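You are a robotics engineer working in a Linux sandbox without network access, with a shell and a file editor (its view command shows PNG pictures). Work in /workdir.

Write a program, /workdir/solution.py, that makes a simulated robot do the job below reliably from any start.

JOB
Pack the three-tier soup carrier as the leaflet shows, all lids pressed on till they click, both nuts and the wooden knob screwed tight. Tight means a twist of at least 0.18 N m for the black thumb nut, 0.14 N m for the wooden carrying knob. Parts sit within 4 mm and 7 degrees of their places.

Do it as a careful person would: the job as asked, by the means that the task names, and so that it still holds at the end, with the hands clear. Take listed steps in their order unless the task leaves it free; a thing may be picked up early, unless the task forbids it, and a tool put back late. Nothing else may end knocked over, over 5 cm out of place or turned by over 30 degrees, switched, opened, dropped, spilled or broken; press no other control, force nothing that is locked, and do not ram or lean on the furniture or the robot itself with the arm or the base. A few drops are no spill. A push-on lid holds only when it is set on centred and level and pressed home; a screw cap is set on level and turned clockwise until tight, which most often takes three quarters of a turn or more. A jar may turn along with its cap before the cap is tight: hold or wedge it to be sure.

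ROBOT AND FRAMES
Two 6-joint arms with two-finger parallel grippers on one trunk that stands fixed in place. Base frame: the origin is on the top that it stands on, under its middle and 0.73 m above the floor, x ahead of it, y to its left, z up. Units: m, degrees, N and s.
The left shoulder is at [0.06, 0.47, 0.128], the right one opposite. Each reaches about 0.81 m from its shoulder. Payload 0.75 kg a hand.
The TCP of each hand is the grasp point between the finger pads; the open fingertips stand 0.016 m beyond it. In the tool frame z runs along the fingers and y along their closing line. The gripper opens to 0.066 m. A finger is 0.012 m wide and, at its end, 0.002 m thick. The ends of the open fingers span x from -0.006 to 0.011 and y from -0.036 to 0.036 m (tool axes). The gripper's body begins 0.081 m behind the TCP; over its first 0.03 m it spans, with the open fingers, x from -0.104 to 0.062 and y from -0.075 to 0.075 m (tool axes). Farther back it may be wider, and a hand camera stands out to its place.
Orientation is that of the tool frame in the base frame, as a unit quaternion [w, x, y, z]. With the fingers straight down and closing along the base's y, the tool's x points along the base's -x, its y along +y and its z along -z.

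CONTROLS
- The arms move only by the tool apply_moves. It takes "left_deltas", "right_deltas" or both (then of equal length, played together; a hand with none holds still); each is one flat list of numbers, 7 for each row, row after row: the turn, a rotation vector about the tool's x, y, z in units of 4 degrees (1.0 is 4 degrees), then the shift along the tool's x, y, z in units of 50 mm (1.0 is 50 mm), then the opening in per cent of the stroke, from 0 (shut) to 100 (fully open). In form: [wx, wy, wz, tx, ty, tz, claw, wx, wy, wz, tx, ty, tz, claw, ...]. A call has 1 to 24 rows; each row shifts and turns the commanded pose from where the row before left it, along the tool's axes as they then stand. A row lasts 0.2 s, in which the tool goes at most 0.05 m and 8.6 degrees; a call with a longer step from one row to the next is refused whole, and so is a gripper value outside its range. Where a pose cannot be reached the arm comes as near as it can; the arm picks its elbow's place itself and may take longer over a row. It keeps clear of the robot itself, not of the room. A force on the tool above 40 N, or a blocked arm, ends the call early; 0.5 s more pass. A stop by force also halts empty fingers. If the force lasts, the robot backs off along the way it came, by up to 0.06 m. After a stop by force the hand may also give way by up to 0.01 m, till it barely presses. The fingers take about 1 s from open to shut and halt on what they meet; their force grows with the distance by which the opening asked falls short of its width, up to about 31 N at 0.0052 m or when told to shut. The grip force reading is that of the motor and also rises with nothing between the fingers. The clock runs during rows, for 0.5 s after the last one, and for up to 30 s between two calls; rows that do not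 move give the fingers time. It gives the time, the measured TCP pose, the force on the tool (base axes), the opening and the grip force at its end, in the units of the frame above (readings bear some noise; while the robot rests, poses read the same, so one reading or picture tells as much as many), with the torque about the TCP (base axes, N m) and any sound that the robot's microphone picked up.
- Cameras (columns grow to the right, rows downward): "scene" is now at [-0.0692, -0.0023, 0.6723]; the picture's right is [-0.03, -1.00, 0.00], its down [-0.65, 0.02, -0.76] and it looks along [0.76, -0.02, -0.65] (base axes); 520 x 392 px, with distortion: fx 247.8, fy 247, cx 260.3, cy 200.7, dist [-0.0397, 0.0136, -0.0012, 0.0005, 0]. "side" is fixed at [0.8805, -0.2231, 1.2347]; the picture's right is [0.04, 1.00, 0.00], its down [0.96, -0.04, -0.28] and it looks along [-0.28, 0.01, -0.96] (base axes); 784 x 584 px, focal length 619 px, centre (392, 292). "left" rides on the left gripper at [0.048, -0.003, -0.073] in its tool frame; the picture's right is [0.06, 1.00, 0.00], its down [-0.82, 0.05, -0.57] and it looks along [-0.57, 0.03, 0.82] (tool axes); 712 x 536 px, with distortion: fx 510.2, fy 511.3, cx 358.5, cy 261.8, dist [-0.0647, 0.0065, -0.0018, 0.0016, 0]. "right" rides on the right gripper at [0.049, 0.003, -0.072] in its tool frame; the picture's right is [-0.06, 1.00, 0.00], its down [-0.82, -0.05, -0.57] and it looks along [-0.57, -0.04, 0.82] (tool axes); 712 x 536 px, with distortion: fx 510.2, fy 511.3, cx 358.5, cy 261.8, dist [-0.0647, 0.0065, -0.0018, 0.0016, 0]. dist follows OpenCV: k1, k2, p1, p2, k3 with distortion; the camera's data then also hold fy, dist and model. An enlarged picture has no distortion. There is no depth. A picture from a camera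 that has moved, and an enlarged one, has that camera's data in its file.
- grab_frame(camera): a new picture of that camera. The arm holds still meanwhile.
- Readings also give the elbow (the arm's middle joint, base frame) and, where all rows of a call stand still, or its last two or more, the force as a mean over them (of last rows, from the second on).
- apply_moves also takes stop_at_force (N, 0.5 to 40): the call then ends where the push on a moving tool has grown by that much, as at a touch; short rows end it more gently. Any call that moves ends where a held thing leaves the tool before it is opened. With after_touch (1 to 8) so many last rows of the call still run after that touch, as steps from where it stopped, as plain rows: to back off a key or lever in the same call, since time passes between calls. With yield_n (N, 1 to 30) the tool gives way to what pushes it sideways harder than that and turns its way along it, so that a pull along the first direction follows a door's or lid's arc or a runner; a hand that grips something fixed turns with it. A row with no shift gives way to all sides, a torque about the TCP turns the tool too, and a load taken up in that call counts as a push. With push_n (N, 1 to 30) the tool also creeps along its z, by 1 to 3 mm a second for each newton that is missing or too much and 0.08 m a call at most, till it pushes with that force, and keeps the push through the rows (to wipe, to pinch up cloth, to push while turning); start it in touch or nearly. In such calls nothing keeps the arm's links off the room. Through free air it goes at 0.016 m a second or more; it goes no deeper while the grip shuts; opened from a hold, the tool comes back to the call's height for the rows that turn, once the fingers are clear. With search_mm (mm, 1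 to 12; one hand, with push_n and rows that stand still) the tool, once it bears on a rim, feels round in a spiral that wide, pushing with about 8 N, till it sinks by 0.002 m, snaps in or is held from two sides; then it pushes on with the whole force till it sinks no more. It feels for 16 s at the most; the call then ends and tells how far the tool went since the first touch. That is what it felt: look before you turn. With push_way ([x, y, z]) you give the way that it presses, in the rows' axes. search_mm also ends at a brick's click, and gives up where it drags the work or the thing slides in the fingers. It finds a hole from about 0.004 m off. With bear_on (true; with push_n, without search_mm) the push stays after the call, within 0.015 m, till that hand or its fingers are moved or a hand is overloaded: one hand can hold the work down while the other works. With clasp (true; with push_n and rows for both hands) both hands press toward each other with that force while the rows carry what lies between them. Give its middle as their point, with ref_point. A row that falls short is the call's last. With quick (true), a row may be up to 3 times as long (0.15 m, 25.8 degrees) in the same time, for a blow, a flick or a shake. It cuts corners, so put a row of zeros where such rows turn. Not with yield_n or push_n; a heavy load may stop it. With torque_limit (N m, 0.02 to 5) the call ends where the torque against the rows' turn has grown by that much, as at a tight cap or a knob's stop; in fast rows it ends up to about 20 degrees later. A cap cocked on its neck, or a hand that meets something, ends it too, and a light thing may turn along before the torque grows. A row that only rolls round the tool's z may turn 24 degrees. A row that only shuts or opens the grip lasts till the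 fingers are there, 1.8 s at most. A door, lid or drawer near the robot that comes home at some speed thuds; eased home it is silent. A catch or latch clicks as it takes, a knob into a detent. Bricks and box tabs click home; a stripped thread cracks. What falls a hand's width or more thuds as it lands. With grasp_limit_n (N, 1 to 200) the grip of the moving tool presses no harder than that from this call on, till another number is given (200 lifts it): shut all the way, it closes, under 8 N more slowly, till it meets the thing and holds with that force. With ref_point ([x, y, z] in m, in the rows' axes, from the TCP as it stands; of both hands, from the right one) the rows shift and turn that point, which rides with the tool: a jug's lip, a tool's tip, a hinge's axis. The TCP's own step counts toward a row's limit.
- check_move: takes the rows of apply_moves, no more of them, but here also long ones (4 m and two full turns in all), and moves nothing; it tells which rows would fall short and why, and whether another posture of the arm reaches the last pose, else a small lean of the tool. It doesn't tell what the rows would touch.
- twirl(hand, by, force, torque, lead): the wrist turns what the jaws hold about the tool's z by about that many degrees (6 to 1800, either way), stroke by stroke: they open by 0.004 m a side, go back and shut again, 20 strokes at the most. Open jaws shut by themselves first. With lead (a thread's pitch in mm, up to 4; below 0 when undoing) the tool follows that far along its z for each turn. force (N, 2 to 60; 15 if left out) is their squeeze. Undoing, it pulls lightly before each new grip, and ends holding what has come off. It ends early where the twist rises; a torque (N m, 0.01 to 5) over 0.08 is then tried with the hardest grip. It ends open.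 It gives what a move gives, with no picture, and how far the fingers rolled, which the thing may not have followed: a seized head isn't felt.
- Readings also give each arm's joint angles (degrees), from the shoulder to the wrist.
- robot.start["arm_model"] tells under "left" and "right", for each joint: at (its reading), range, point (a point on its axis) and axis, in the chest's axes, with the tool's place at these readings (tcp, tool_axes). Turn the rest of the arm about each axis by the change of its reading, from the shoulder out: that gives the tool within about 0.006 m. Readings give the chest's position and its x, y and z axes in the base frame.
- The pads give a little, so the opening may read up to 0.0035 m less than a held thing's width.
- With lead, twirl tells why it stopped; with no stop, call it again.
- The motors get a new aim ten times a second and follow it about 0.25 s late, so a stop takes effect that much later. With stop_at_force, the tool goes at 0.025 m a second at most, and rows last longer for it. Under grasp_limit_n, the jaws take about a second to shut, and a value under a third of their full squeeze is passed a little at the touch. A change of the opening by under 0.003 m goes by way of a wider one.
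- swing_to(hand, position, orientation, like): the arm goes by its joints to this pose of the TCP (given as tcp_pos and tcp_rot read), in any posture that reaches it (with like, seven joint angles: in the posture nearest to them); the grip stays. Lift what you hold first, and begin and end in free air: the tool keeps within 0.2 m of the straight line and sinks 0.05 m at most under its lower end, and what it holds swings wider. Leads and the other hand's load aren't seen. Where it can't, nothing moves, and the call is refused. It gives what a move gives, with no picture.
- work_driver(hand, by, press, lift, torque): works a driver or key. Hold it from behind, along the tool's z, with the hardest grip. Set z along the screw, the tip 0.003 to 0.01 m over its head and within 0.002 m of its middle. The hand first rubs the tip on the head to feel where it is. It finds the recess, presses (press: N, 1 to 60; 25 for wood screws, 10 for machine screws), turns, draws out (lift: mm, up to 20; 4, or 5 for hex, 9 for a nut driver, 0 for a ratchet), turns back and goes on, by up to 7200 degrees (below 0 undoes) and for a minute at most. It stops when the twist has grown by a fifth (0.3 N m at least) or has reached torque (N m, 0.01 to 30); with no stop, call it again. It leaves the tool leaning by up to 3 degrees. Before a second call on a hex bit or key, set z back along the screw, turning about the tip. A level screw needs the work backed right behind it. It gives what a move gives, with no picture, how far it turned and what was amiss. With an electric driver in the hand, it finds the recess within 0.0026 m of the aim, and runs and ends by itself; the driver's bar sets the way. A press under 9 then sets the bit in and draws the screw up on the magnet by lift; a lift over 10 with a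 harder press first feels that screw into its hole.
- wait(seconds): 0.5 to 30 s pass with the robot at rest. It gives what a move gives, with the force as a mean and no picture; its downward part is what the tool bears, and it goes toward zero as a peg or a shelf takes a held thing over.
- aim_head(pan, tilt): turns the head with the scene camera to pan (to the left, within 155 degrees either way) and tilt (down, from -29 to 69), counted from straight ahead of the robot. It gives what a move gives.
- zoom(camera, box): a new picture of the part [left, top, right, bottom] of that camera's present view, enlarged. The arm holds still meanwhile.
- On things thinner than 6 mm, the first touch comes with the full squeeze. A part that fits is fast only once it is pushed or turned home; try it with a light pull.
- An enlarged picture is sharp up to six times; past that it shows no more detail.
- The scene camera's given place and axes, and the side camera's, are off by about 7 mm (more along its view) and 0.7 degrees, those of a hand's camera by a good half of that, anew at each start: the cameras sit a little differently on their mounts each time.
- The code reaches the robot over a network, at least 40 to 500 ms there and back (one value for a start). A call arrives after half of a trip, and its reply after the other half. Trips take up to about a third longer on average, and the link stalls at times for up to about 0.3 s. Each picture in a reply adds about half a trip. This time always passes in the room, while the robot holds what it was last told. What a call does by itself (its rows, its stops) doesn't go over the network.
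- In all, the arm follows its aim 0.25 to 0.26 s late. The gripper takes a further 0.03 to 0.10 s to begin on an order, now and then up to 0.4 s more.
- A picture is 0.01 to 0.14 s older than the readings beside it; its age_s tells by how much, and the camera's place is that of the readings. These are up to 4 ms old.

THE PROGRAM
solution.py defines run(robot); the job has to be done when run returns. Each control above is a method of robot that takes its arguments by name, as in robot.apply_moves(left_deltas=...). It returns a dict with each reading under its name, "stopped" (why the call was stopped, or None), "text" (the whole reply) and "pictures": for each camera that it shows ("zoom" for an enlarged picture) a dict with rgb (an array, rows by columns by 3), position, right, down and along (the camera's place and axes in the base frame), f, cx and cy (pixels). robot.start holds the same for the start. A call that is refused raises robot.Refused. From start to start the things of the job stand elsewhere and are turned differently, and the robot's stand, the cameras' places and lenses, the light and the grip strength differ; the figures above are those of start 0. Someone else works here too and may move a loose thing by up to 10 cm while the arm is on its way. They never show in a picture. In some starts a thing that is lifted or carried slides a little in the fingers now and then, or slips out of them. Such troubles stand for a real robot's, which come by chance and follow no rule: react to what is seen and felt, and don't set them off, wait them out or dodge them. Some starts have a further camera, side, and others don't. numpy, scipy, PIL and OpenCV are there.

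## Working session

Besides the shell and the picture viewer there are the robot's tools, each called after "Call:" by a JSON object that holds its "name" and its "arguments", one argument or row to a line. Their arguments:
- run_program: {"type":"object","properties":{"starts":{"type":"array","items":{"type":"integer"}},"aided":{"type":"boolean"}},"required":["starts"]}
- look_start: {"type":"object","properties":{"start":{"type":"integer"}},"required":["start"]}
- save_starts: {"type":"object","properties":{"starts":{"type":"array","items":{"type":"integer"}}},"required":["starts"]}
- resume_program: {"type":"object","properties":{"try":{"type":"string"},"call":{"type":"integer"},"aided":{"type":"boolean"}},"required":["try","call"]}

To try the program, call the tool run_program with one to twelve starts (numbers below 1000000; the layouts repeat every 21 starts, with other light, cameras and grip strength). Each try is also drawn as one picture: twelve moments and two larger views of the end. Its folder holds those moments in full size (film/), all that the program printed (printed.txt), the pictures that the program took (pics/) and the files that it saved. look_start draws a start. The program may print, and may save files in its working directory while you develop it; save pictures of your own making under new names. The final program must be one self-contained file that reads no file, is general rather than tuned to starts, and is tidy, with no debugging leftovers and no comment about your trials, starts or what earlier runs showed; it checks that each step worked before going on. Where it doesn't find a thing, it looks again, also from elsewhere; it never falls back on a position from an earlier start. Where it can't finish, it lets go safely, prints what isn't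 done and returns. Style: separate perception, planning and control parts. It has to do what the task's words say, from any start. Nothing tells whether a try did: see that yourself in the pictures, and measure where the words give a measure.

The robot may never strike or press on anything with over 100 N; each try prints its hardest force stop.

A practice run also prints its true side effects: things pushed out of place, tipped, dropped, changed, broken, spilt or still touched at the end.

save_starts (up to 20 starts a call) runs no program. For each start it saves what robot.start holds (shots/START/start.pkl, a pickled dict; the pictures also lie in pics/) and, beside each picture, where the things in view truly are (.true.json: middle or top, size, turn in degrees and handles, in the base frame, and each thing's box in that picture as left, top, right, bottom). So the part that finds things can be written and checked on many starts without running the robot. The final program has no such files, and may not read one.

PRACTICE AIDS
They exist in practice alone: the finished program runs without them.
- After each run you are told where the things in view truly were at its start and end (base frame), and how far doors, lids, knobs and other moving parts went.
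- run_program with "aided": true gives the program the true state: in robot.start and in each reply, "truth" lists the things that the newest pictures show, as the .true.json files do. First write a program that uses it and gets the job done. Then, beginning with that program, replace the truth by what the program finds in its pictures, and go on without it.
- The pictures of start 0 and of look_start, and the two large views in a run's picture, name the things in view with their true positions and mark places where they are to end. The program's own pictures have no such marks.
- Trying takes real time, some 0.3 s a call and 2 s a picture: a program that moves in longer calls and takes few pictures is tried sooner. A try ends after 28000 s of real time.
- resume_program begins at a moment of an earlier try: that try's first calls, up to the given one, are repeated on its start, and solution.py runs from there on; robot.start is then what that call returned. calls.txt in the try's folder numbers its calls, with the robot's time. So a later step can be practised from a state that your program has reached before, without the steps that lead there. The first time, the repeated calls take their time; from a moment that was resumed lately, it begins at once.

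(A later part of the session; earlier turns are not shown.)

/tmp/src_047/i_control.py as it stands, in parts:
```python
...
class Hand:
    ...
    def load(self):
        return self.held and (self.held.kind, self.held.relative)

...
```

View /tmp/m.png

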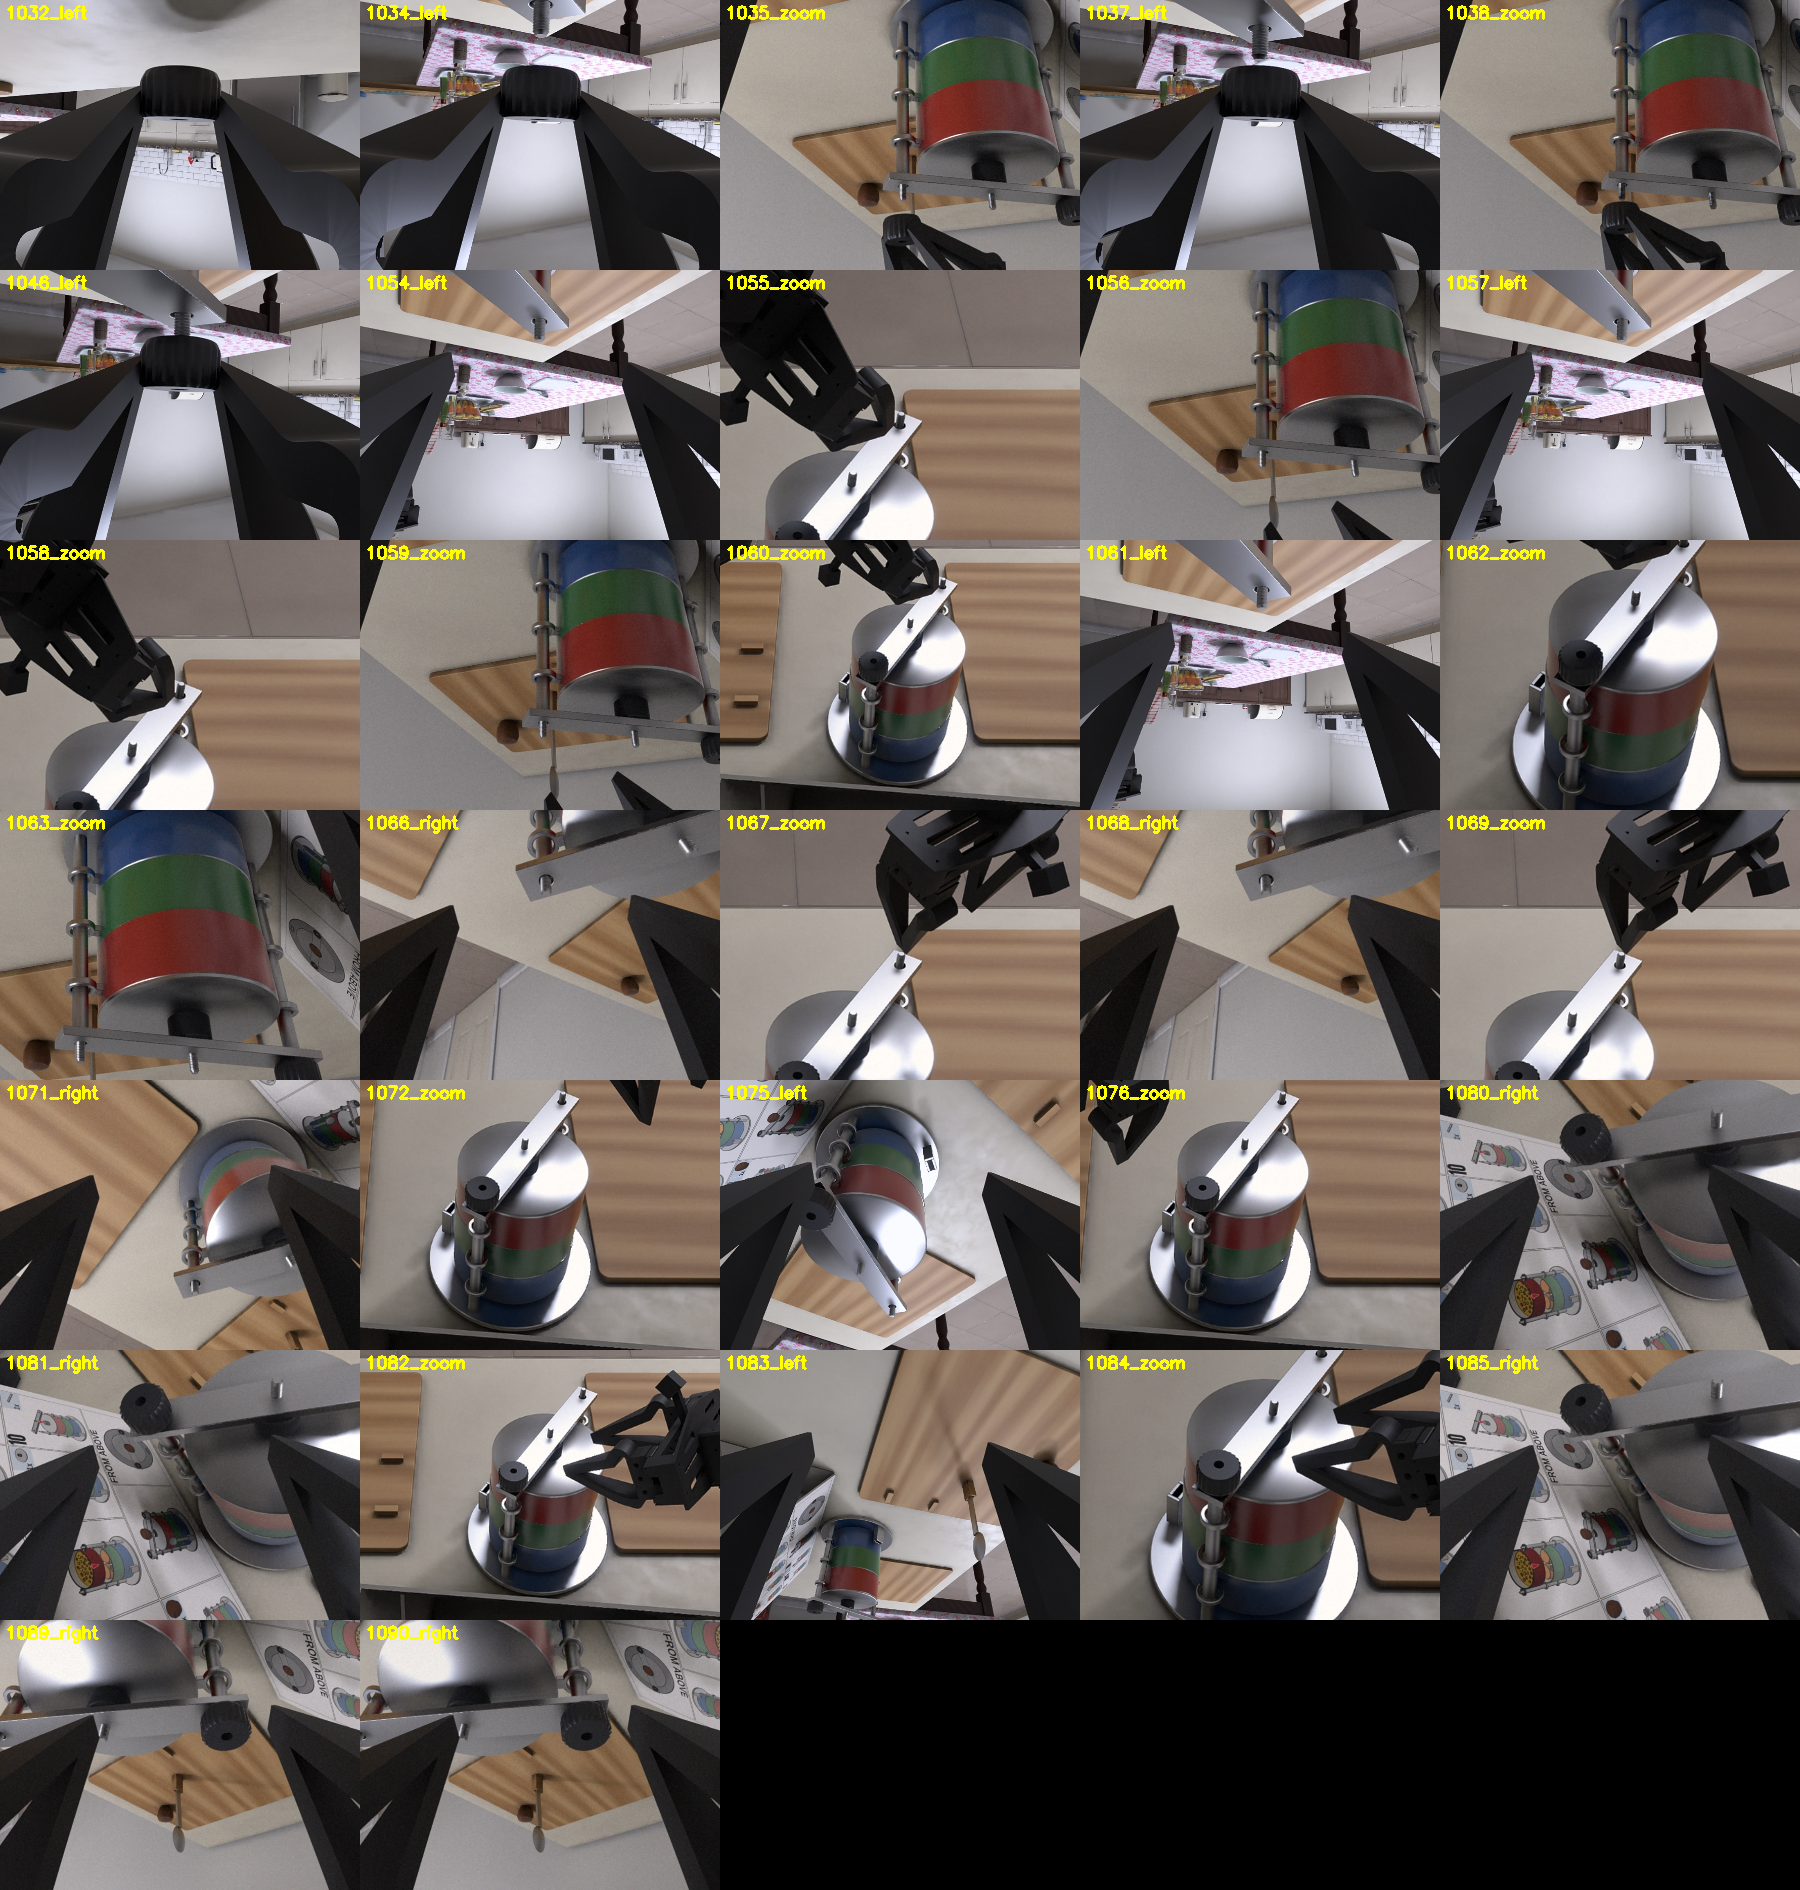

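```bash
cd /workdir; python - <<'E'
import cv2,numpy as np,json
P='runs/047_start155/pics/'
T=[]
for n in ('1034_left','1037_left','1046_left'):
    im=cv2.imread(P+n+'.png')[0:300,210:510]
    im=(255*(im/255.)**0.6).astype(np.uint8)
    T.append(cv2.resize(im,(600,600),interpolation=cv2.INTER_CUBIC)[::-1,::-1])
    j=json.load(open(P+n+'.json'));print(n,j['position'],j['along'],j['right'])
U=[]
for n in ('1035_zoom','1038_zoom','1056_zoom'):
    im=cv2.imread(P+n+'.png');h,w=im.shape[:2];print(h,w)
    im=im[int(h*.55):,int(w*.5-h*.225):int(w*.5+h*.225)]
    im=(255*(im/255.)**0.6).astype(np.uint8)
    U.append(cv2.resize(im,(600,600),interpolation=cv2.INTER_CUBIC)[::-1,::-1])
j=json.load(open(P+'1054_left.json'));print(j['position'],j['along'])
cv2.imwrite('/tmp/m.png',np.vstack([np.hstack(T),np.hstack(U)]))
E
cat src/h_grips.py
```

```text
1034_left [0.4095, -0.0436, 0.2165] [0.5, -0.8659, 0.0203] [0.8647, 0.4977, -0.0677]
1037_left [0.4095, -0.0434, 0.209] [0.5007, -0.8655, 0.0115] [0.864, 0.4989, -0.0673]
1046_left [0.4086, -0.0443, 0.204] [0.5001, -0.866, 0.0018] [0.8641, 0.4989, -0.0663]
539 712
539 712
539 712
[0.392, -0.0097, 0.2443] [0.5033, -0.8407, -0.1995]
from g_paths import *

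# =============================================================================
# Planning: grips, and how to bring a thing to its place
# =============================================================================

SPREAD_TO_TAKE, SPREAD_TO_LEAVE, SPREAD_TO_TWIST = 12 * MM, 5 * MM, 18 * MM
FREE = 12 * MM
# So many times farther than the palm does the elbow move when the hand is set straight.
ELBOW_SWAY = 2.3
SIGHT = rot_y(-23 * DEG) @ UP
MOVE_COST, DROP_COST, SLANT_COST = 2.0, 0.2 / MM, 12.0
PITCHES = (-20, -10, 0, 10, 20, 30, 38, 45, 50, 54, 57, 60)
STEEP_PITCHES = (10, 20, 26, 32, 38, 44, 50)
TURNING_PITCHES = (-160, -135, -125, -70, -55, -45, 35, 45, 110, 135, 145, 180)
TIP_HEIGHT = 3.5 * MM

# tool: the tool's pose in the thing's frame. width: what is between the pads.
# slouch: the tilt with which the thing is let fall flat, where the hand would else meet the table.
Grip = collections.namedtuple("Grip", "tool width cost slouch")
# One end of a move: the tool's pose there, and the height from which it comes straight down.
End = collections.namedtuple("End", "cost tool rise")
NO_END = End(np.inf, None, 0.0)


def grips_at(spot, yaws, width, pitches=PITCHES, cost=0.0):
    """Grips, leaning by the pitches toward the yaws, whose fingertips come down to a spot (millimetres, degrees)."""
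    grips = []
    for yaw, pitch in itertools.product(yaws, pitches):
        axes = rot_z(yaw * DEG) @ rot_y(np.pi - pitch * DEG)
        tips = (FINGER_CORNERS[:4] - PAD) @ axes[2]
        tool = make_pose(np.multiply(spot, MM) - axes @ PAD - UP * tips.min(), axes)
        grips.append(Grip(tool, width * MM, cost + ((pitch - 10) / 60) ** 2, (pitch - 50) * DEG * (60 < pitch < 90)))
    return grips


def turning_grips(kind, height, width, yaw=0):
    """Grips from all around a point of a thing's axis, with which it is turned by a right angle at a time."""
    grips, spot = [], UP * height * MM
    for pitch in TURNING_PITCHES:
        axes = rot_z(yaw * DEG) @ rot_y(np.pi - pitch * DEG)
        ways = np.sign(axes[:, 2].round(6))
        tips = ((FINGER_CORNERS[:4] - PAD) @ axes.T * ways).max(0)
        depths = np.where(ways > 0, kind.shape.high - spot, spot - kind.shape.low) - TIP_HEIGHT
        grips.append(Grip(make_pose(spot - ways * np.maximum(tips - depths, 0) - axes @ PAD, axes), width * MM, 6.0, 0))
    return grips


WALL_GRIPS = [grip for bearing in range(45, 136, 15) for grip in grips_at(
    rot_z(bearing * DEG) @ [58.7, 0, 33.5], (bearing - 90, bearing + 90), 2.5, (0, 15, 30, 40, 50), ((bearing - 90) / 70) ** 2)]
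BOWL_GRIPS = [grip._replace(tool=make_pose([0, 1.5 * MM, 0], rot_z(turn) @ rot_x(-np.pi / 2)) @ grip.tool)
              for turn in (0, np.pi) for yaw, width in ((30, 35), (-30, 35), (58, 41), (-58, 41))
              for grip in grips_at((0, -125, 1.3), (yaw, yaw + 180), width, (20, 35, 48), 8.0)]
GRIPS = {
    BLUE_TIN: WALL_GRIPS, GREEN_TIN: WALL_GRIPS, RED_TIN: WALL_GRIPS,
    ROLL: grips_at((0, 0, 7), [0], 38.8, (-15, 15, *PITCHES, 70, 80)) + grips_at((0, 0, 15), [0], 38, cost=2.0)
    + turning_grips(ROLL, 14, 38.8),
    POT: grips_at((0, 0, 13), [0], 42, (*PITCHES, 65, 72)) + grips_at((0, 0, 20.5), [0], 42, STEEP_PITCHES, 1.0)
    + turning_grips(POT, 17, 42),
    POT_LID: grips_at((0, 0, 3), [0], 48.8, (*PITCHES, 67, 74, 81)) + turning_grips(POT_LID, 7.5, 48.8)
    + grips_at((0, 0, 6.5), [0], 48.8, STEEP_PITCHES, 1.2) + grips_at((0, 0, 10), [0], 48.8, STEEP_PITCHES, 5.0),
    PHIAL: grips_at((0, 0, 26), [0], 19.2) + grips_at((0, 0, 30), [0], 19.2, STEEP_PITCHES, 1.0)
    + grips_at((0, 0, 13), [0], 18, (45, 52, 58), 0.1) + grips_at((-6.3, 0, 11), [0], 18, (38, 45, 52, 58), 0.6)
    + grips_at((-2.5, 0, 12), [0], 18, [90]) + grips_at((-6.5, 0, 22), [0], 19, (110, 122, 135))
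    + turning_grips(PHIAL, 20, 18),
    STEEL_LID: grips_at((0, 0, 10), [0], 27.6),
    NUT: grips_at((0, 0, 4), [0], 29, (*PITCHES, 67, 74, 81, 88)) + grips_at((0, 0, 10), [0], 29, STEEP_PITCHES, 4.0)
    + turning_grips(NUT, 8, 29),
    KNOB: grips_at((0, 0, 13), [0], 37.6, (*PITCHES, 65)) + turning_grips(KNOB, 20, 37.6),
    YOKE: [grip for x, z in ((0, 0), (22, -2), (-22, -2), (12, 1.2), (-12, 1.2))
           for grip in grips_at((x, 0, z), (0, 180), 24, PITCHES[2::1 + (z > 0)], max(z, 0))],
    SPOON: grips_at((0, 1.4, 120), (0, 180), 4.8) + grips_at((0, 1.4, 125), (0, 180), 4.6, cost=1.0)
    + grips_at((0, 0, 88), (0, 180), 3, (60, 70)) + grips_at((0, -1, 117), (90, 270), 32, cost=2.0)
    + turning_grips(SPOON, 92, 11.8, 90) + turning_grips(SPOON, 92, 11.8, 270) + BOWL_GRIPS}


def twisting_grips(height, depth, width):
    """Grips whose axis of roll meets a round thing's axis at a height, and at a depth beyond the TCP (millimetres)."""
    return [Grip(make_pose(UP * (height + 4 * np.sin(pitch)) * MM, rot_y(np.pi - pitch)) @ make_pose(-UP * depth * MM),
                 width * MM, pitch / (8 * DEG), 0) for pitch in np.arange(0, 43, 3) * DEG]


# Lids are pressed with the shut fingertips; nuts and the knob are turned by the wrist.
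FASTENING_GRIPS = {NUT: twisting_grips(11, 11, 29), KNOB: twisting_grips(21, 6, 37.6),
                   **{kind: grips_at((-2, 0, kind.height / MM + 4), [0], 0, PITCHES[2:]) for kind in (POT_LID, STEEL_LID)}}


def likenesses(kind, pose, slouch=0.0):
    """The poses in which a thing looks as it does in this one, each tipped by slouch."""
    if kind.period:
        turns = np.arange(0, 2 * np.pi - 0.01, kind.period)
    else:
        turns = np.arange(0, 360, 15) * DEG + np.arctan2(pose[2, 1], pose[2, 0]) * (tilt_of(pose) > 10 * DEG)
    lift = UP * kind.foot * np.sin(slouch)
    return [pose @ make_pose(lift, rot_z(turn) @ rot_y(slouch)) for turn in turns]


def nearest_likeness(kind, pose, near):
    turn = yaw_of(inverse(pose) @ near)
    return pose @ make_pose(axes=rot_z(turn - wrap(turn, kind.period) if kind.period else turn))


def awkwardness(q):
    """The cost of a posture: high near the joints' limits, and with the wrist wound up."""
    if q is None:
        return np.inf
    slack = np.minimum(q - JOINT_LOW, JOINT_HIGH - q)
    return 2.5 * np.exp(-slack / (8 * DEG)).sum() + 0.15 * q[3] ** 2 + 0.04 * q[5] ** 2


def tightness(fingers, ground, palm):
    """The cost of the hand's clearances. A graze is a last resort."""
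    if fingers < -0.6 * MM or ground < 0.2 * MM or palm < 0.8 * MM:
        return np.inf
    grazing = fingers < 0.2 * MM or ground < 0.7 * MM or palm < 2 * MM
    return 3 * (np.exp(-fingers / (2.5 * MM)) + np.exp(-ground / MM) + 1.7 * np.exp(-palm / (5 * MM))) + 5 * grazing


def free_rise(room, kind, pose):
    """How far a thing has to be lifted to be clear of all others."""
    skin = apply(pose, kind.skin[::2])
    rises = np.arange(0.02, 0.2, 0.006)
    gaps = (room.tree.query(skin + rise * UP, distance_upper_bound=FREE)[0].min() for rise in rises)
    return next((rise for rise, gap in zip(rises, gaps) if gap > 0.8 * FREE), rises[-1])


def come_down(room, tool, opening, least_rise, worst):
    """The end at a tool pose, unless it costs more than worst. The tighter the way down is, the closer it is checked."""
    cost, rise, reached = 0.0, 0.0, 0.0
    while rise < least_rise + 0.12:
        raised = shifted(tool, rise * UP)
        q = room.arm.joints(raised)
        if q is None:
            return End(cost + 0.5, tool, reached) if reached >= least_rise else NO_END
        fingers, ground, palm = room.around_hand(raised, opening)
        tight = tightness(fingers, ground, min(palm, room.around_links(q) / ELBOW_SWAY))
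        cost, reached = max(cost, awkwardness(q) + tight + SLANT_COST * tool[2, 1] ** 2), rise
        if cost >= worst:
            return NO_END
        if rise >= least_rise and min(fingers, ground, palm) > FREE:
            break
        step = np.clip(min(1.3 * palm, 0.01 + fingers), 0.005, 0.02)
        rise = min(rise + step, least_rise) if rise < least_rise else rise + step
    return End(cost, tool, reached)


def best_end(room, poses, grip, spread, least_rise):
    """The best way for the room's arm to have a thing at one of the poses, with that grip."""
    best = NO_END
    tools = [tool for tool in poses @ grip.tool if tool[2, 2] < 0.05 and abs(tool[2, 1]) < 0.4]
    options = [(awkwardness(room.arm.joints(tool)), tool) for tool in tools]
    for least, tool in sorted(options, key=rank):
        if least < best.cost:
            best = min(best, come_down(room, tool, grip.width + spread, least_rise, best.cost), key=rank)
    return best


class Stop:
    """A pose at which a thing is taken or left, with the best end there for each arm and grip."""

    def __init__(self, rooms, kind, pose, spread=SPREAD_TO_TAKE, rest=False):
        self.poses, self.spread = {room.arm: pose for room in rooms}, spread
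        poses, rise = likenesses(kind, pose), free_rise(rooms[0], kind, pose)
        self.ends = [best_end(room, likenesses(kind, pose, grip.slouch) if rest and grip.slouch else poses, grip, spread, rise)
                     for room in rooms for grip in GRIPS[kind]]
        self.costs = np.array([end.cost for end in self.ends]) + [grip.cost / 2 for _ in rooms for grip in GRIPS[kind]]

    def join(self, other):
        """Takes in the ends that another stop has for a further arm."""
        self.poses, self.ends, self.costs = {**self.poses, **other.poses}, self.ends + other.ends, np.r_[self.costs, other.costs]
        return self

    def to(self, other):
        """The cost of one move from here to another stop."""
        return np.min(self.costs + other.costs) + MOVE_COST

    def by_one_arm_to(self, other):
        """The least that the ends here and at another stop cost for the same arm."""
        return sum(stop.costs.reshape(len(SIDES), -1).min(1) for stop in (self, other)).min()

    def by_a_rest_to(self, other):
        """About what it costs at the least to get to another stop with a change of grip on the way."""
        return self.costs.min() + other.costs.min() + 2.5 * MOVE_COST


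def rooms_without(world, thing, further=()):
    return [Room(world, arm, thing, False, further) for arm in world.arms.values()]


def first_stop(world, thing):
    """The stop at which a thing is taken, with the fingers less wide apart if there is no room otherwise."""
    rooms = rooms_without(world, thing)
    stop = Stop(rooms, thing.kind, thing.pose)
    if stop.costs.min() > 5:
        narrow = Stop(rooms, thing.kind, thing.pose, SPREAD_TO_LEAVE)
        narrow.costs += 1.5
        stop = min(stop, narrow, key=lambda option: option.costs.min())
    np.add.at(stop.costs, thing.grips_tried, 0.6)
    return stop


def last_stop(rooms, seat):
    """The stop at which a part is let go at its seat, by each arm no higher above it than need be."""
    def lowest(room):
        best = None
        for drop in seat.drops:
            extra = DROP_COST * (drop - seat.drops[0])
            if not best or best.costs.min() > 2 + extra:
                stop = Stop([room], seat.kind, shifted(seat.pose, drop * UP), SPREAD_TO_LEAVE)
                stop.costs += extra
                best = min(stop, best or stop, key=lambda option: option.costs.min())
        return best

    return functools.reduce(Stop.join, map(lowest, rooms))


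def wrong_way_stops(world, rooms):
    """The stops at which the spoon is left in its socket the wrong way round, and taken from there."""
    seat = spoon_seat(world.of(FRAME)[0], True)
    return last_stop(rooms, seat), Stop(rooms, SPOON, seat.pose)


def resting_places(world, thing, room):
    """A few level poses with free space around them: near either arm, between them, and beyond the frame."""
    kind = thing.kind
    spots = grid([0.2, -0.5], [0.64, 0.5], 0.015)
    space = cKDTree(room.points[room.points[:, 2] < 0.2, :2]).query(spots)[0]
    radius = max(kind.radius, thing.toppled * kind.height / 2)
    gaps = world.off_board(spots)
    level = (gaps < -max(kind.foot, 0.4 * radius) - 0.004) | (gaps > radius + 0.008)
    spots, space, gaps = (values[level & (space > radius + 0.01)] for values in (spots, space - radius, gaps))
    spans = np.array([norm(spots - arm.chain.shoulder[:2]) for arm in world.arms.values()]).T
    costs = 4 * np.exp(-space / 0.02) + 30 * np.maximum(0.36 - spans.min(1), 0)
    nearby, beyond = 2 * norm(spots - thing.middle[:2]), 99 * (spots[:, 0] < world.of(FRAME)[0].pose[0, 3] + 0.06)
    wishes = [*itertools.product([nearby], ((0.52, 2), (0.57, 0.72), (0.62, 0.72), (0.59, 0.62))),
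              *itertools.product([beyond], ((0.62, 0.72), (0.65, 0.65), (0.66, 0.7)))]
    chosen = {np.argmin(costs + wish + 60 * np.maximum(spans - reaches[::way], 0).sum(1))
              for wish, reaches in wishes for way in (1, -1) if len(spots)}
    stances = [rot_z(turn) for turn in np.arange(0, kind.period or 1, 60 * DEG) if kind is not SPOON]
    side = rot_x(np.copysign(np.pi / 2, thing.pose[2, 1]))
    stances += [rot_z(turn * DEG) @ side for turn in (-145, -35, 35, 145) if thing.toppled]
    return [*(pose for holder in world.of(HOLDER) if kind is SPOON for pose in likenesses(HOLDER, holder.pose)),
            *(kind.resting_on([*spots[i], BOARD_TOP * (gaps[i] < 0)], axes) for i in chosen for axes in stances)]


# One move of a thing, with the cost of all that bring it to its goal, and whether it is the last of them.
Move = collections.namedtuple("Move", "cost thing way arm grip take spread goal leave last")


def plan_move(world, thing, finish, reserved=()):
    """The first of the moves that bring a thing to its last stop; with reserved points, one to a rest clear of them."""
    start = first_stop(world, thing)
    if start.costs.min() == np.inf:
        raise Unable(f"no hand can take the {thing.name}")
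    rooms = rooms_without(world, thing, reserved)
    left = {} if reserved else {finish: 0.0}
    if reserved or start.to(finish) > start.by_a_rest_to(finish):
        rests = [Stop(rooms, thing.kind, pose, rest=True) for pose in resting_places(world, thing, rooms[0])]
        left.update({rest: min(rest.to(finish), 100 if reserved else np.inf) for rest in rests})
        if thing.kind is SPOON:
            # Which way round a lying spoon is only shows once it stands.
            there, back = wrong_way_stops(world, rooms)
            left[there] = 0.0 if thing.toppled else min(back.to(stop) + left[stop] for stop in left)
        for rest, other in 3 * list(itertools.product(rests, left)):
            left[rest] = min(left[rest], rest.to(other) + left[other])
    cost, stop = min(((start.to(stop) + left[stop], stop) for stop in left), key=rank, default=(np.inf, None))
    if cost == np.inf:
        raise Unable(f"no hand can place the {thing.name}")
< truncated lines 276-344 >
...e)


def best_fastening(world, kind, pose):
    """The cost, arm, grip and end with which a part at a pose is best pressed or turned home."""
    best = (np.inf, None, None, NO_END)
    for grip, room in itertools.product(FASTENING_GRIPS[kind], rooms_without(world, None)):
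        if grip.cost < best[0]:
            end = best_end(room, likenesses(kind, pose), grip, SPREAD_TO_TWIST * bool(grip.width), 0.012)
            best = min(best, (end.cost + grip.cost, room.arm, grip, end), key=rank)
    return best


def stroke_range(room, tool, opening, most_slant):
    """How far the open hand can roll back and on from a tool pose, with the fingers' closing line about level."""
    ends = []
    for way in (-1, 1):
        for angle in way * np.arange(10, 161, 5) * DEG:
            q = room.arm.joints(rolled := tool @ make_pose(axes=rot_z(angle)))
            reached = q is not None and abs(q[5]) <= 160 * DEG
            if not reached or abs(rolled[2, 1]) > most_slant or room.around_hand(rolled, opening)[2] < 8 * MM:
                break
        ends.append(angle - way * 5 * DEG)
    return ends


def sights(world, arm, thing, middle, points, distances, turnings):
    """Yields clear tool poses from which the hand's camera faces a middle, each after the share of points that is hidden."""
    room = Room(world, arm)
    others = [*world.solids(but=thing), *(solid for other in world.arms.values() if other is not arm for solid in other.solids())]
    for distance, axes in itertools.product(distances, turnings):
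        eye = middle - axes @ SIGHT * distance
        pose = make_pose(eye - axes @ CAMERA_IN_TOOL, axes)
        q = arm.joints(pose)
        if awkwardness(q) < 2 and min(room.clearance(q, FULL_OPENING, None), room.around_work(pose, 0, None)) > TRAVEL_MARGIN:
            yield np.any([shape.hides(place, eye, points) for shape, place in others], 0).mean(), pose


def plainest_first(options, most_hidden):
    """Yields the poses of sights: those with little hidden in their order, then the others."""
    poorer = []
    for hidden, pose in options:
        if hidden < most_hidden:
            yield pose
        else:
            poorer.append((hidden, pose))
    yield from (pose for _, pose in sorted(poorer, key=rank))


def facing(arm, spot, leans, turns):
    """Tool axes that lean toward a spot from the arm's side (degrees)."""
    outward = np.arctan2(*(spot - arm.chain.shoulder)[1::-1])
    return [rot_z(outward + turn * DEG) @ rot_y(np.pi - lean * DEG) for lean in leans for turn in turns]


def viewpoints(world, arm, thing, tool):
    """Tool poses from which the hand's camera shows a thing, at first those turned about as the given one."""
    middle, points = (thing.middle + apply(tool, PAD)) / 2, apply(thing.pose, thing.kind.surface[::5])
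    distances = np.array([1, 1.3, 1.7, 2.2]) * (0.12 + thing.kind.shape.radius)
    alike = [tool[:3, :3] @ rot_y(max(np.arcsin(-tool[2, 0]) - most * DEG, 0)) for most in (15, 30, 45)]
    options = (option for turnings in (alike, facing(arm, middle, (15, 32, 50, 65), (0, 50, -50)))
               for option in sights(world, arm, thing, middle, points, distances, turnings))
    return plainest_first(options, 0.6 if thing.parent or thing.kind is FRAME else 0.3)


def profiles(world, arm, thing):
    """Tool poses from which the hand's camera shows which way round a thing is, at best along its x."""
    def askance(pose):
        return max(abs(unit(middle - apply(pose, CAMERA_IN_TOOL)) @ thing.pose[:3, 1]) - 0.35, 0)

    points = np.vstack([apply(pose, TELLTALES[thing.kind].surface[::5]) for pose in (thing.pose, thing.pose @ HALF_TURN)])
    middle = points.mean(0)
    distances = np.array([1, 1.3, 1.7]) * (0.09 + 2 * norm(points - middle).max())
    options = sights(world, arm, thing, middle, points, distances, facing(arm, middle, (35, 50, 20), (0, 25, -25, 50, -50)))
    return plainest_first(((hidden + askance(pose), pose) for hidden, pose in options), 0.1)


def watchpoints(world, arm, thing):
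    """Tool poses from which an idle hand's camera shows the foot of what the other hand holds, at best from a new side."""
    def sameness(pose):
        ways = [unit((apply(tool, CAMERA_IN_TOOL) - foot)[:2]) for tool in (pose, arm.pose)]
        return max(ways[0] @ ways[1] - np.cos(40 * DEG), 0)

    foot = thing.pose[:3, 3]
    turnings = [axes @ rotation(SIGHT * roll * DEG) for roll in (0, 75, -75)
                for axes in facing(arm, foot, (50, 35, 20), (0, 20, -20, 40, -40, 60, -60, 80, -80, 100, -100))]
    points = np.vstack([foot + ring(15, 3, 12), np.linspace(foot, thing.middle, 5)[1:]])
    options = sights(world, arm, thing, 0.6 * foot + 0.4 * thing.middle, points, (0.24, 0.31, 0.4), turnings)
    return plainest_first(((hidden + sameness(pose), pose) for hidden, pose in options), 0.05)


# -----------------------------------------------------------------------------
# The places in the carrier
# -----------------------------------------------------------------------------

class Place:
    """A pose that is fixed to a thing, with the play that a part has there (millimetres)."""

    def __init__(self, base, position, play):
        self.base, self.relative, self.play = base, make_pose(np.multiply(position, MM)), play * MM

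    @property
    def pose(self):
        return self.base.pose @ self.relative


class Seat(Place):
    """Where a part belongs.

    On its way down, it meets an edge at each gate, the last of them depth above the seat.
    It is let go at one of the drops, and stands proud by so much until it is pressed or screwed home.
    """

    def __init__(self, kind, base, position, depth, play, gates=(), drops=(), proud=0):
        super().__init__(base, position, play)
        self.kind, self.drops, self.proud = kind, np.multiply(drops or [proud], MM), proud * MM
        self.gates = [*gates, Place(base, np.add(position, UP * depth), play)]
        self.part, self.turned, self.stops, self.retakes = None, 0.0, [], 0

    @property
    def tolerance(self):
        """How far off the part may seem to be. This grows where setting it in anew has not helped."""
        concession = np.interp(self.retakes, (0, 2, 4, 7), (0, 0.8, 1.1, 3.2))
        return ({YOKE: 7, SPOON: 5.5, PHIAL: 4}.get(self.kind, 2.8) + concession) * MM

    def holds_part(self, proud=0.0):
        """Tells whether the part is believed to be in its seat, or at the most so far above. A stud centres what is on it."""
        if not self.part or not self.part.found or self.part.parent is not self.base:
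            return False
        right = nearest_likeness(self.kind, self.pose, self.part.pose)
        miss = difference(self.part.pose, right)
        heights = (apply(self.part.pose, self.kind.surface) - apply(right, self.kind.surface))[:, 2]
        centred = norm(miss[:2]) < (0.8 * self.kind.foot if self.kind in (NUT, KNOB) else self.tolerance)
        down = heights.max() < (proud + 4.5 * MM if proud else self.tolerance)
        return centred and down and norm(miss[3:]) < (12 if proud else 6) * DEG


def spoon_seat(base, turned=False):
    """The spoon's place in its holder, or in the frame's socket, where its hollow faces outward unless it is turned."""
    seat = Seat(SPOON, base, (0, SOCKET_Y, 8) if base.kind is FRAME else (0, 0, 0), 34, 1.3, drops=(12, 19, 25))
    for place in (seat, *seat.gates) if turned else ():
        place.relative = place.relative @ HALF_TURN
    return seat


def leaflet_seats(frame):
    """Yields the seats in the leaflet's order; each must have its part before the next is drawn."""
    rods = [Place(frame, (0, 0, 150), 4.5), Place(frame, (0, 0, 133), 2.2)]
    yield (blue := Seat(BLUE_TIN, frame, (0, 0, 8), 0, 2.2, rods))
    for x, y in itertools.product((24, -24), repeat=2):
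        yield Seat(ROLL, blue.part, (x, y, 4), 20, 2.5, drops=(11, 16, 22, 30))
    yield (green := Seat(GREEN_TIN, blue.part, (0, 0, 46), 4.2, 1.2, rods))
    pots = [Seat(POT, green.part, (x, 0, 4), 6.1, 1.5, drops=(0, 3, 8)) for x in (28, -28)]
    yield from pots
    for pot in pots:
        yield Seat(POT_LID, pot.part, (0, 0, 17), 12, 1.2, drops=(3, 5.5), proud=1.5)
    for y in (39, -39):
        yield Seat(PHIAL, green.part, (0, y, 4), 12, 1.8, drops=(0, 4, 8))
    yield (red := Seat(RED_TIN, green.part, (0, 0, 46), 4.2, 1.2, rods))
    yield Seat(STEEL_LID, red.part, (0, 0, 46), 4.2, 1.4, proud=2)
    yield (yoke := Seat(YOKE, frame, (0, 0, 171), 16, 1.3))
    for x in (ROD_X, -ROD_X):
        yield Seat(NUT, frame, (x, 0, 175.2), 12, 1.2, proud=5.5)
    yield spoon_seat(frame)
    yield Seat(KNOB, yoke.part, (0, 0, 4.2), 13, 1.2, proud=5.5)


# -----------------------------------------------------------------------------
# Where the frame is to stand while it is packed
# -----------------------------------------------------------------------------

ROD_RISE = 0.045
ROD_GRIPS = [grips_at((x, 0, 143), np.arange(-150, 151, 15) + 180 * (x > 0), 10.4, (35, 45, 55)) for x in (ROD_X, -ROD_X)]


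def stations(world):
    """Poses for the frame between the boards, as near an arm as the larger things allow, the most promising first."""
    larger = np.vstack([apply(thing.pose, thing.kind.skin) for thing in world.known()
                        if thing.kind not in (FRAME, BOARD, *SMALL_KINDS)])
    spots = grid([0.3, -0.2], [0.62, 0.2], 0.003)
    spots = spots[np.minimum(cKDTree(larger[:, :2]).query(spots)[0] - 0.004, world.off_board(spots)) > FRAME.radius + 0.005]
    options = []
    for arm, turn in itertools.product(world.arms.values() if len(spots) else (), np.array([0, 30, -30, 55, -55]) * DEG):
        spot = spots[norm(spots - arm.chain.shoulder[:2]).argmin()]
        way, yaw = spot - arm.chain.shoulder[:2], yaw_of(world.of(FRAME)[0].pose) + turn
        askew = abs(np.cos(yaw - np.arctan2(way[1], way[0])))
        options.append((norm(way) - 0.03 * way[1] + 0.02 * abs(turn) + 0.03 * askew, make_pose([*spot, 0], rot_z(yaw))))
    return [pose for _, pose in sorted(options, key=rank)]


def loose(world, kind):
    """The things of a kind that are not in the carrier, the nearest to an arm first."""
    things = [thing for thing in world.of(kind) if thing.found and not thing.seated]
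    return sorted(things, key=lambda thing: min(norm(thing.middle - arm.chain.shoulder) for arm in world.arms.values()))


class Rehearsal:
    """Packs the carrier in thought, with the frame at a station.

    early: the things that are easier to take before the frame is moved. late: those best taken right after that.
    reserved: points of the packed carrier and of the frame's way.
    """

    def __init__(self, world, station):
        self.station, self.finishes, self.early, self.late = station, {}, [], []
        self.troubles = [plan_carry(world, world.of(FRAME)[0], station)[0] / 2]
        disc = np.vstack([ring(radius, 8, 60) for radius in np.linspace(20, FRAME.radius / MM, 4)])
        self.way = np.vstack([middle + disc for middle in np.linspace(world.of(FRAME)[0].pose[:3, 3], station[:3, 3], 8)])
        moved = copy.deepcopy(world)
        moved.of(FRAME)[0].relative = station
        packed = copy.deepcopy(moved)
        for seat in leaflet_seats(packed.of(FRAME)[0]):
            seat.part = part = [*loose(packed, seat.kind), *(thing for thing in packed.of(seat.kind) if not thing.found)][0]
            self.finishes[seat.kind] = finish = last_stop(rooms_without(packed, part), seat)
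            self.troubles.append(finish.costs.min())
            if part.found:
                start = first_stop(packed, part)
                self.troubles += [passing_trouble(packed, part, start, finish), start.costs.min()]
                number = packed.things.index(part)
                for moment, things in ((moved, self.late), (world, self.early)):
                    if seat.kind in SMALL_KINDS and self.troubles[-1] > 2.5:
                        cost = first_stop(moment, moment.things[number]).costs.min() + 0.7
                        things += [world.things[number]] * bool(cost < self.troubles[-1])
                        self.troubles[-1] = min(cost, self.troubles[-1])
            part.relative, part.parent, part.seated = seat.pose, None, True
            if seat.kind in (NUT, KNOB):
                self.troubles.append(best_fastening(packed, seat.kind, shifted(seat.pose, seat.proud * UP))[0])
        self.reserved = [self.way, *(apply(thing.pose, thing.kind.skin) for thing in packed.of(FRAME, GREEN_TIN, RED_TIN))]
        self.cost = norm(np.minimum(self.troubles, 50)) if self.troubles[0] < np.inf else np.inf

    def in_the_way(self, thing):
        return cKDTree(self.way[:, :2]).query(apply(thing.pose, thing.kind.surface)[:, :2])[0].min() < 0.007


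def plan_station(world):
    """The rehearsal at the first station from which packing is easy, or else at the best."""
    rehearsals = []
    for station in stations(world):
        rehearsals.append(Rehearsal(world, station))
        best = min(rehearsals, key=lambda rehearsal: rehearsal.cost)
        if max(best.troubles) < 3.7 + 0.08 * len(rehearsals):
            break
    if not rehearsals:
        raise Unable("there is no room for the frame")
    return best


def apart(grips):
    """Tells whether two hands with these grips on the frame keep clear of each other, also as they come down."""
    skins = [np.vstack([apply(pose, HAND_SKINS[shape]) for shape, pose in hand_solids(grip.tool, 0.04)]) for grip in grips]
    tree = cKDTree(skins[0])
    return all(tree.query(skins[1] + way * ROD_RISE * UP, distance_upper_bound=0.03)[0].min() > 0.025 for way in (-1, 0, 1))


def plan_carry(world, frame, station):
    """For each arm, a grip on a rod that serves from where the frame is to the station; the cost of these comes first."""
    def options(room, grips):
        costs = [sum(best_end(room, [pose], grip, 0.02, ROD_RISE).cost for pose in (frame.pose, station)) for grip in grips]
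        return [(cost + grip.cost, grip) for cost, grip in zip(costs, grips) if cost < np.inf]

    rooms = rooms_without(world, frame)
    pairs = [(one[0] + other[0], (one[1], other[1])) for way in (1, -1)
             for one, other in itertools.product(*map(options, rooms, ROD_GRIPS[::way]))]
    cost, grips = next((pair for pair in sorted(pairs, key=rank) if apart(pair[1])), (np.inf, ()))
    return cost, {room.arm: grip for room, grip in zip(rooms, grips)}


def carrying_legs(grips, start, station):
    """The legs along which hands with these grips lift the frame, carry it and set it down."""
    stops = [start, shifted(start, 0.014 * UP), shifted(station, 0.014 * UP), shifted(station, -MM * UP)]
    legs = [{hand: follow(hand.arm, [changed(a, difference(b, a) * share) @ grip.tool for share in np.linspace(0, 1, 12)])
             for hand, grip in grips.items()} for a, b in zip(stops, stops[1:])]
    if any(path is None for paths in legs for path in paths.values()):
        raise Unable("the frame's way is out of reach")
    return legs
```

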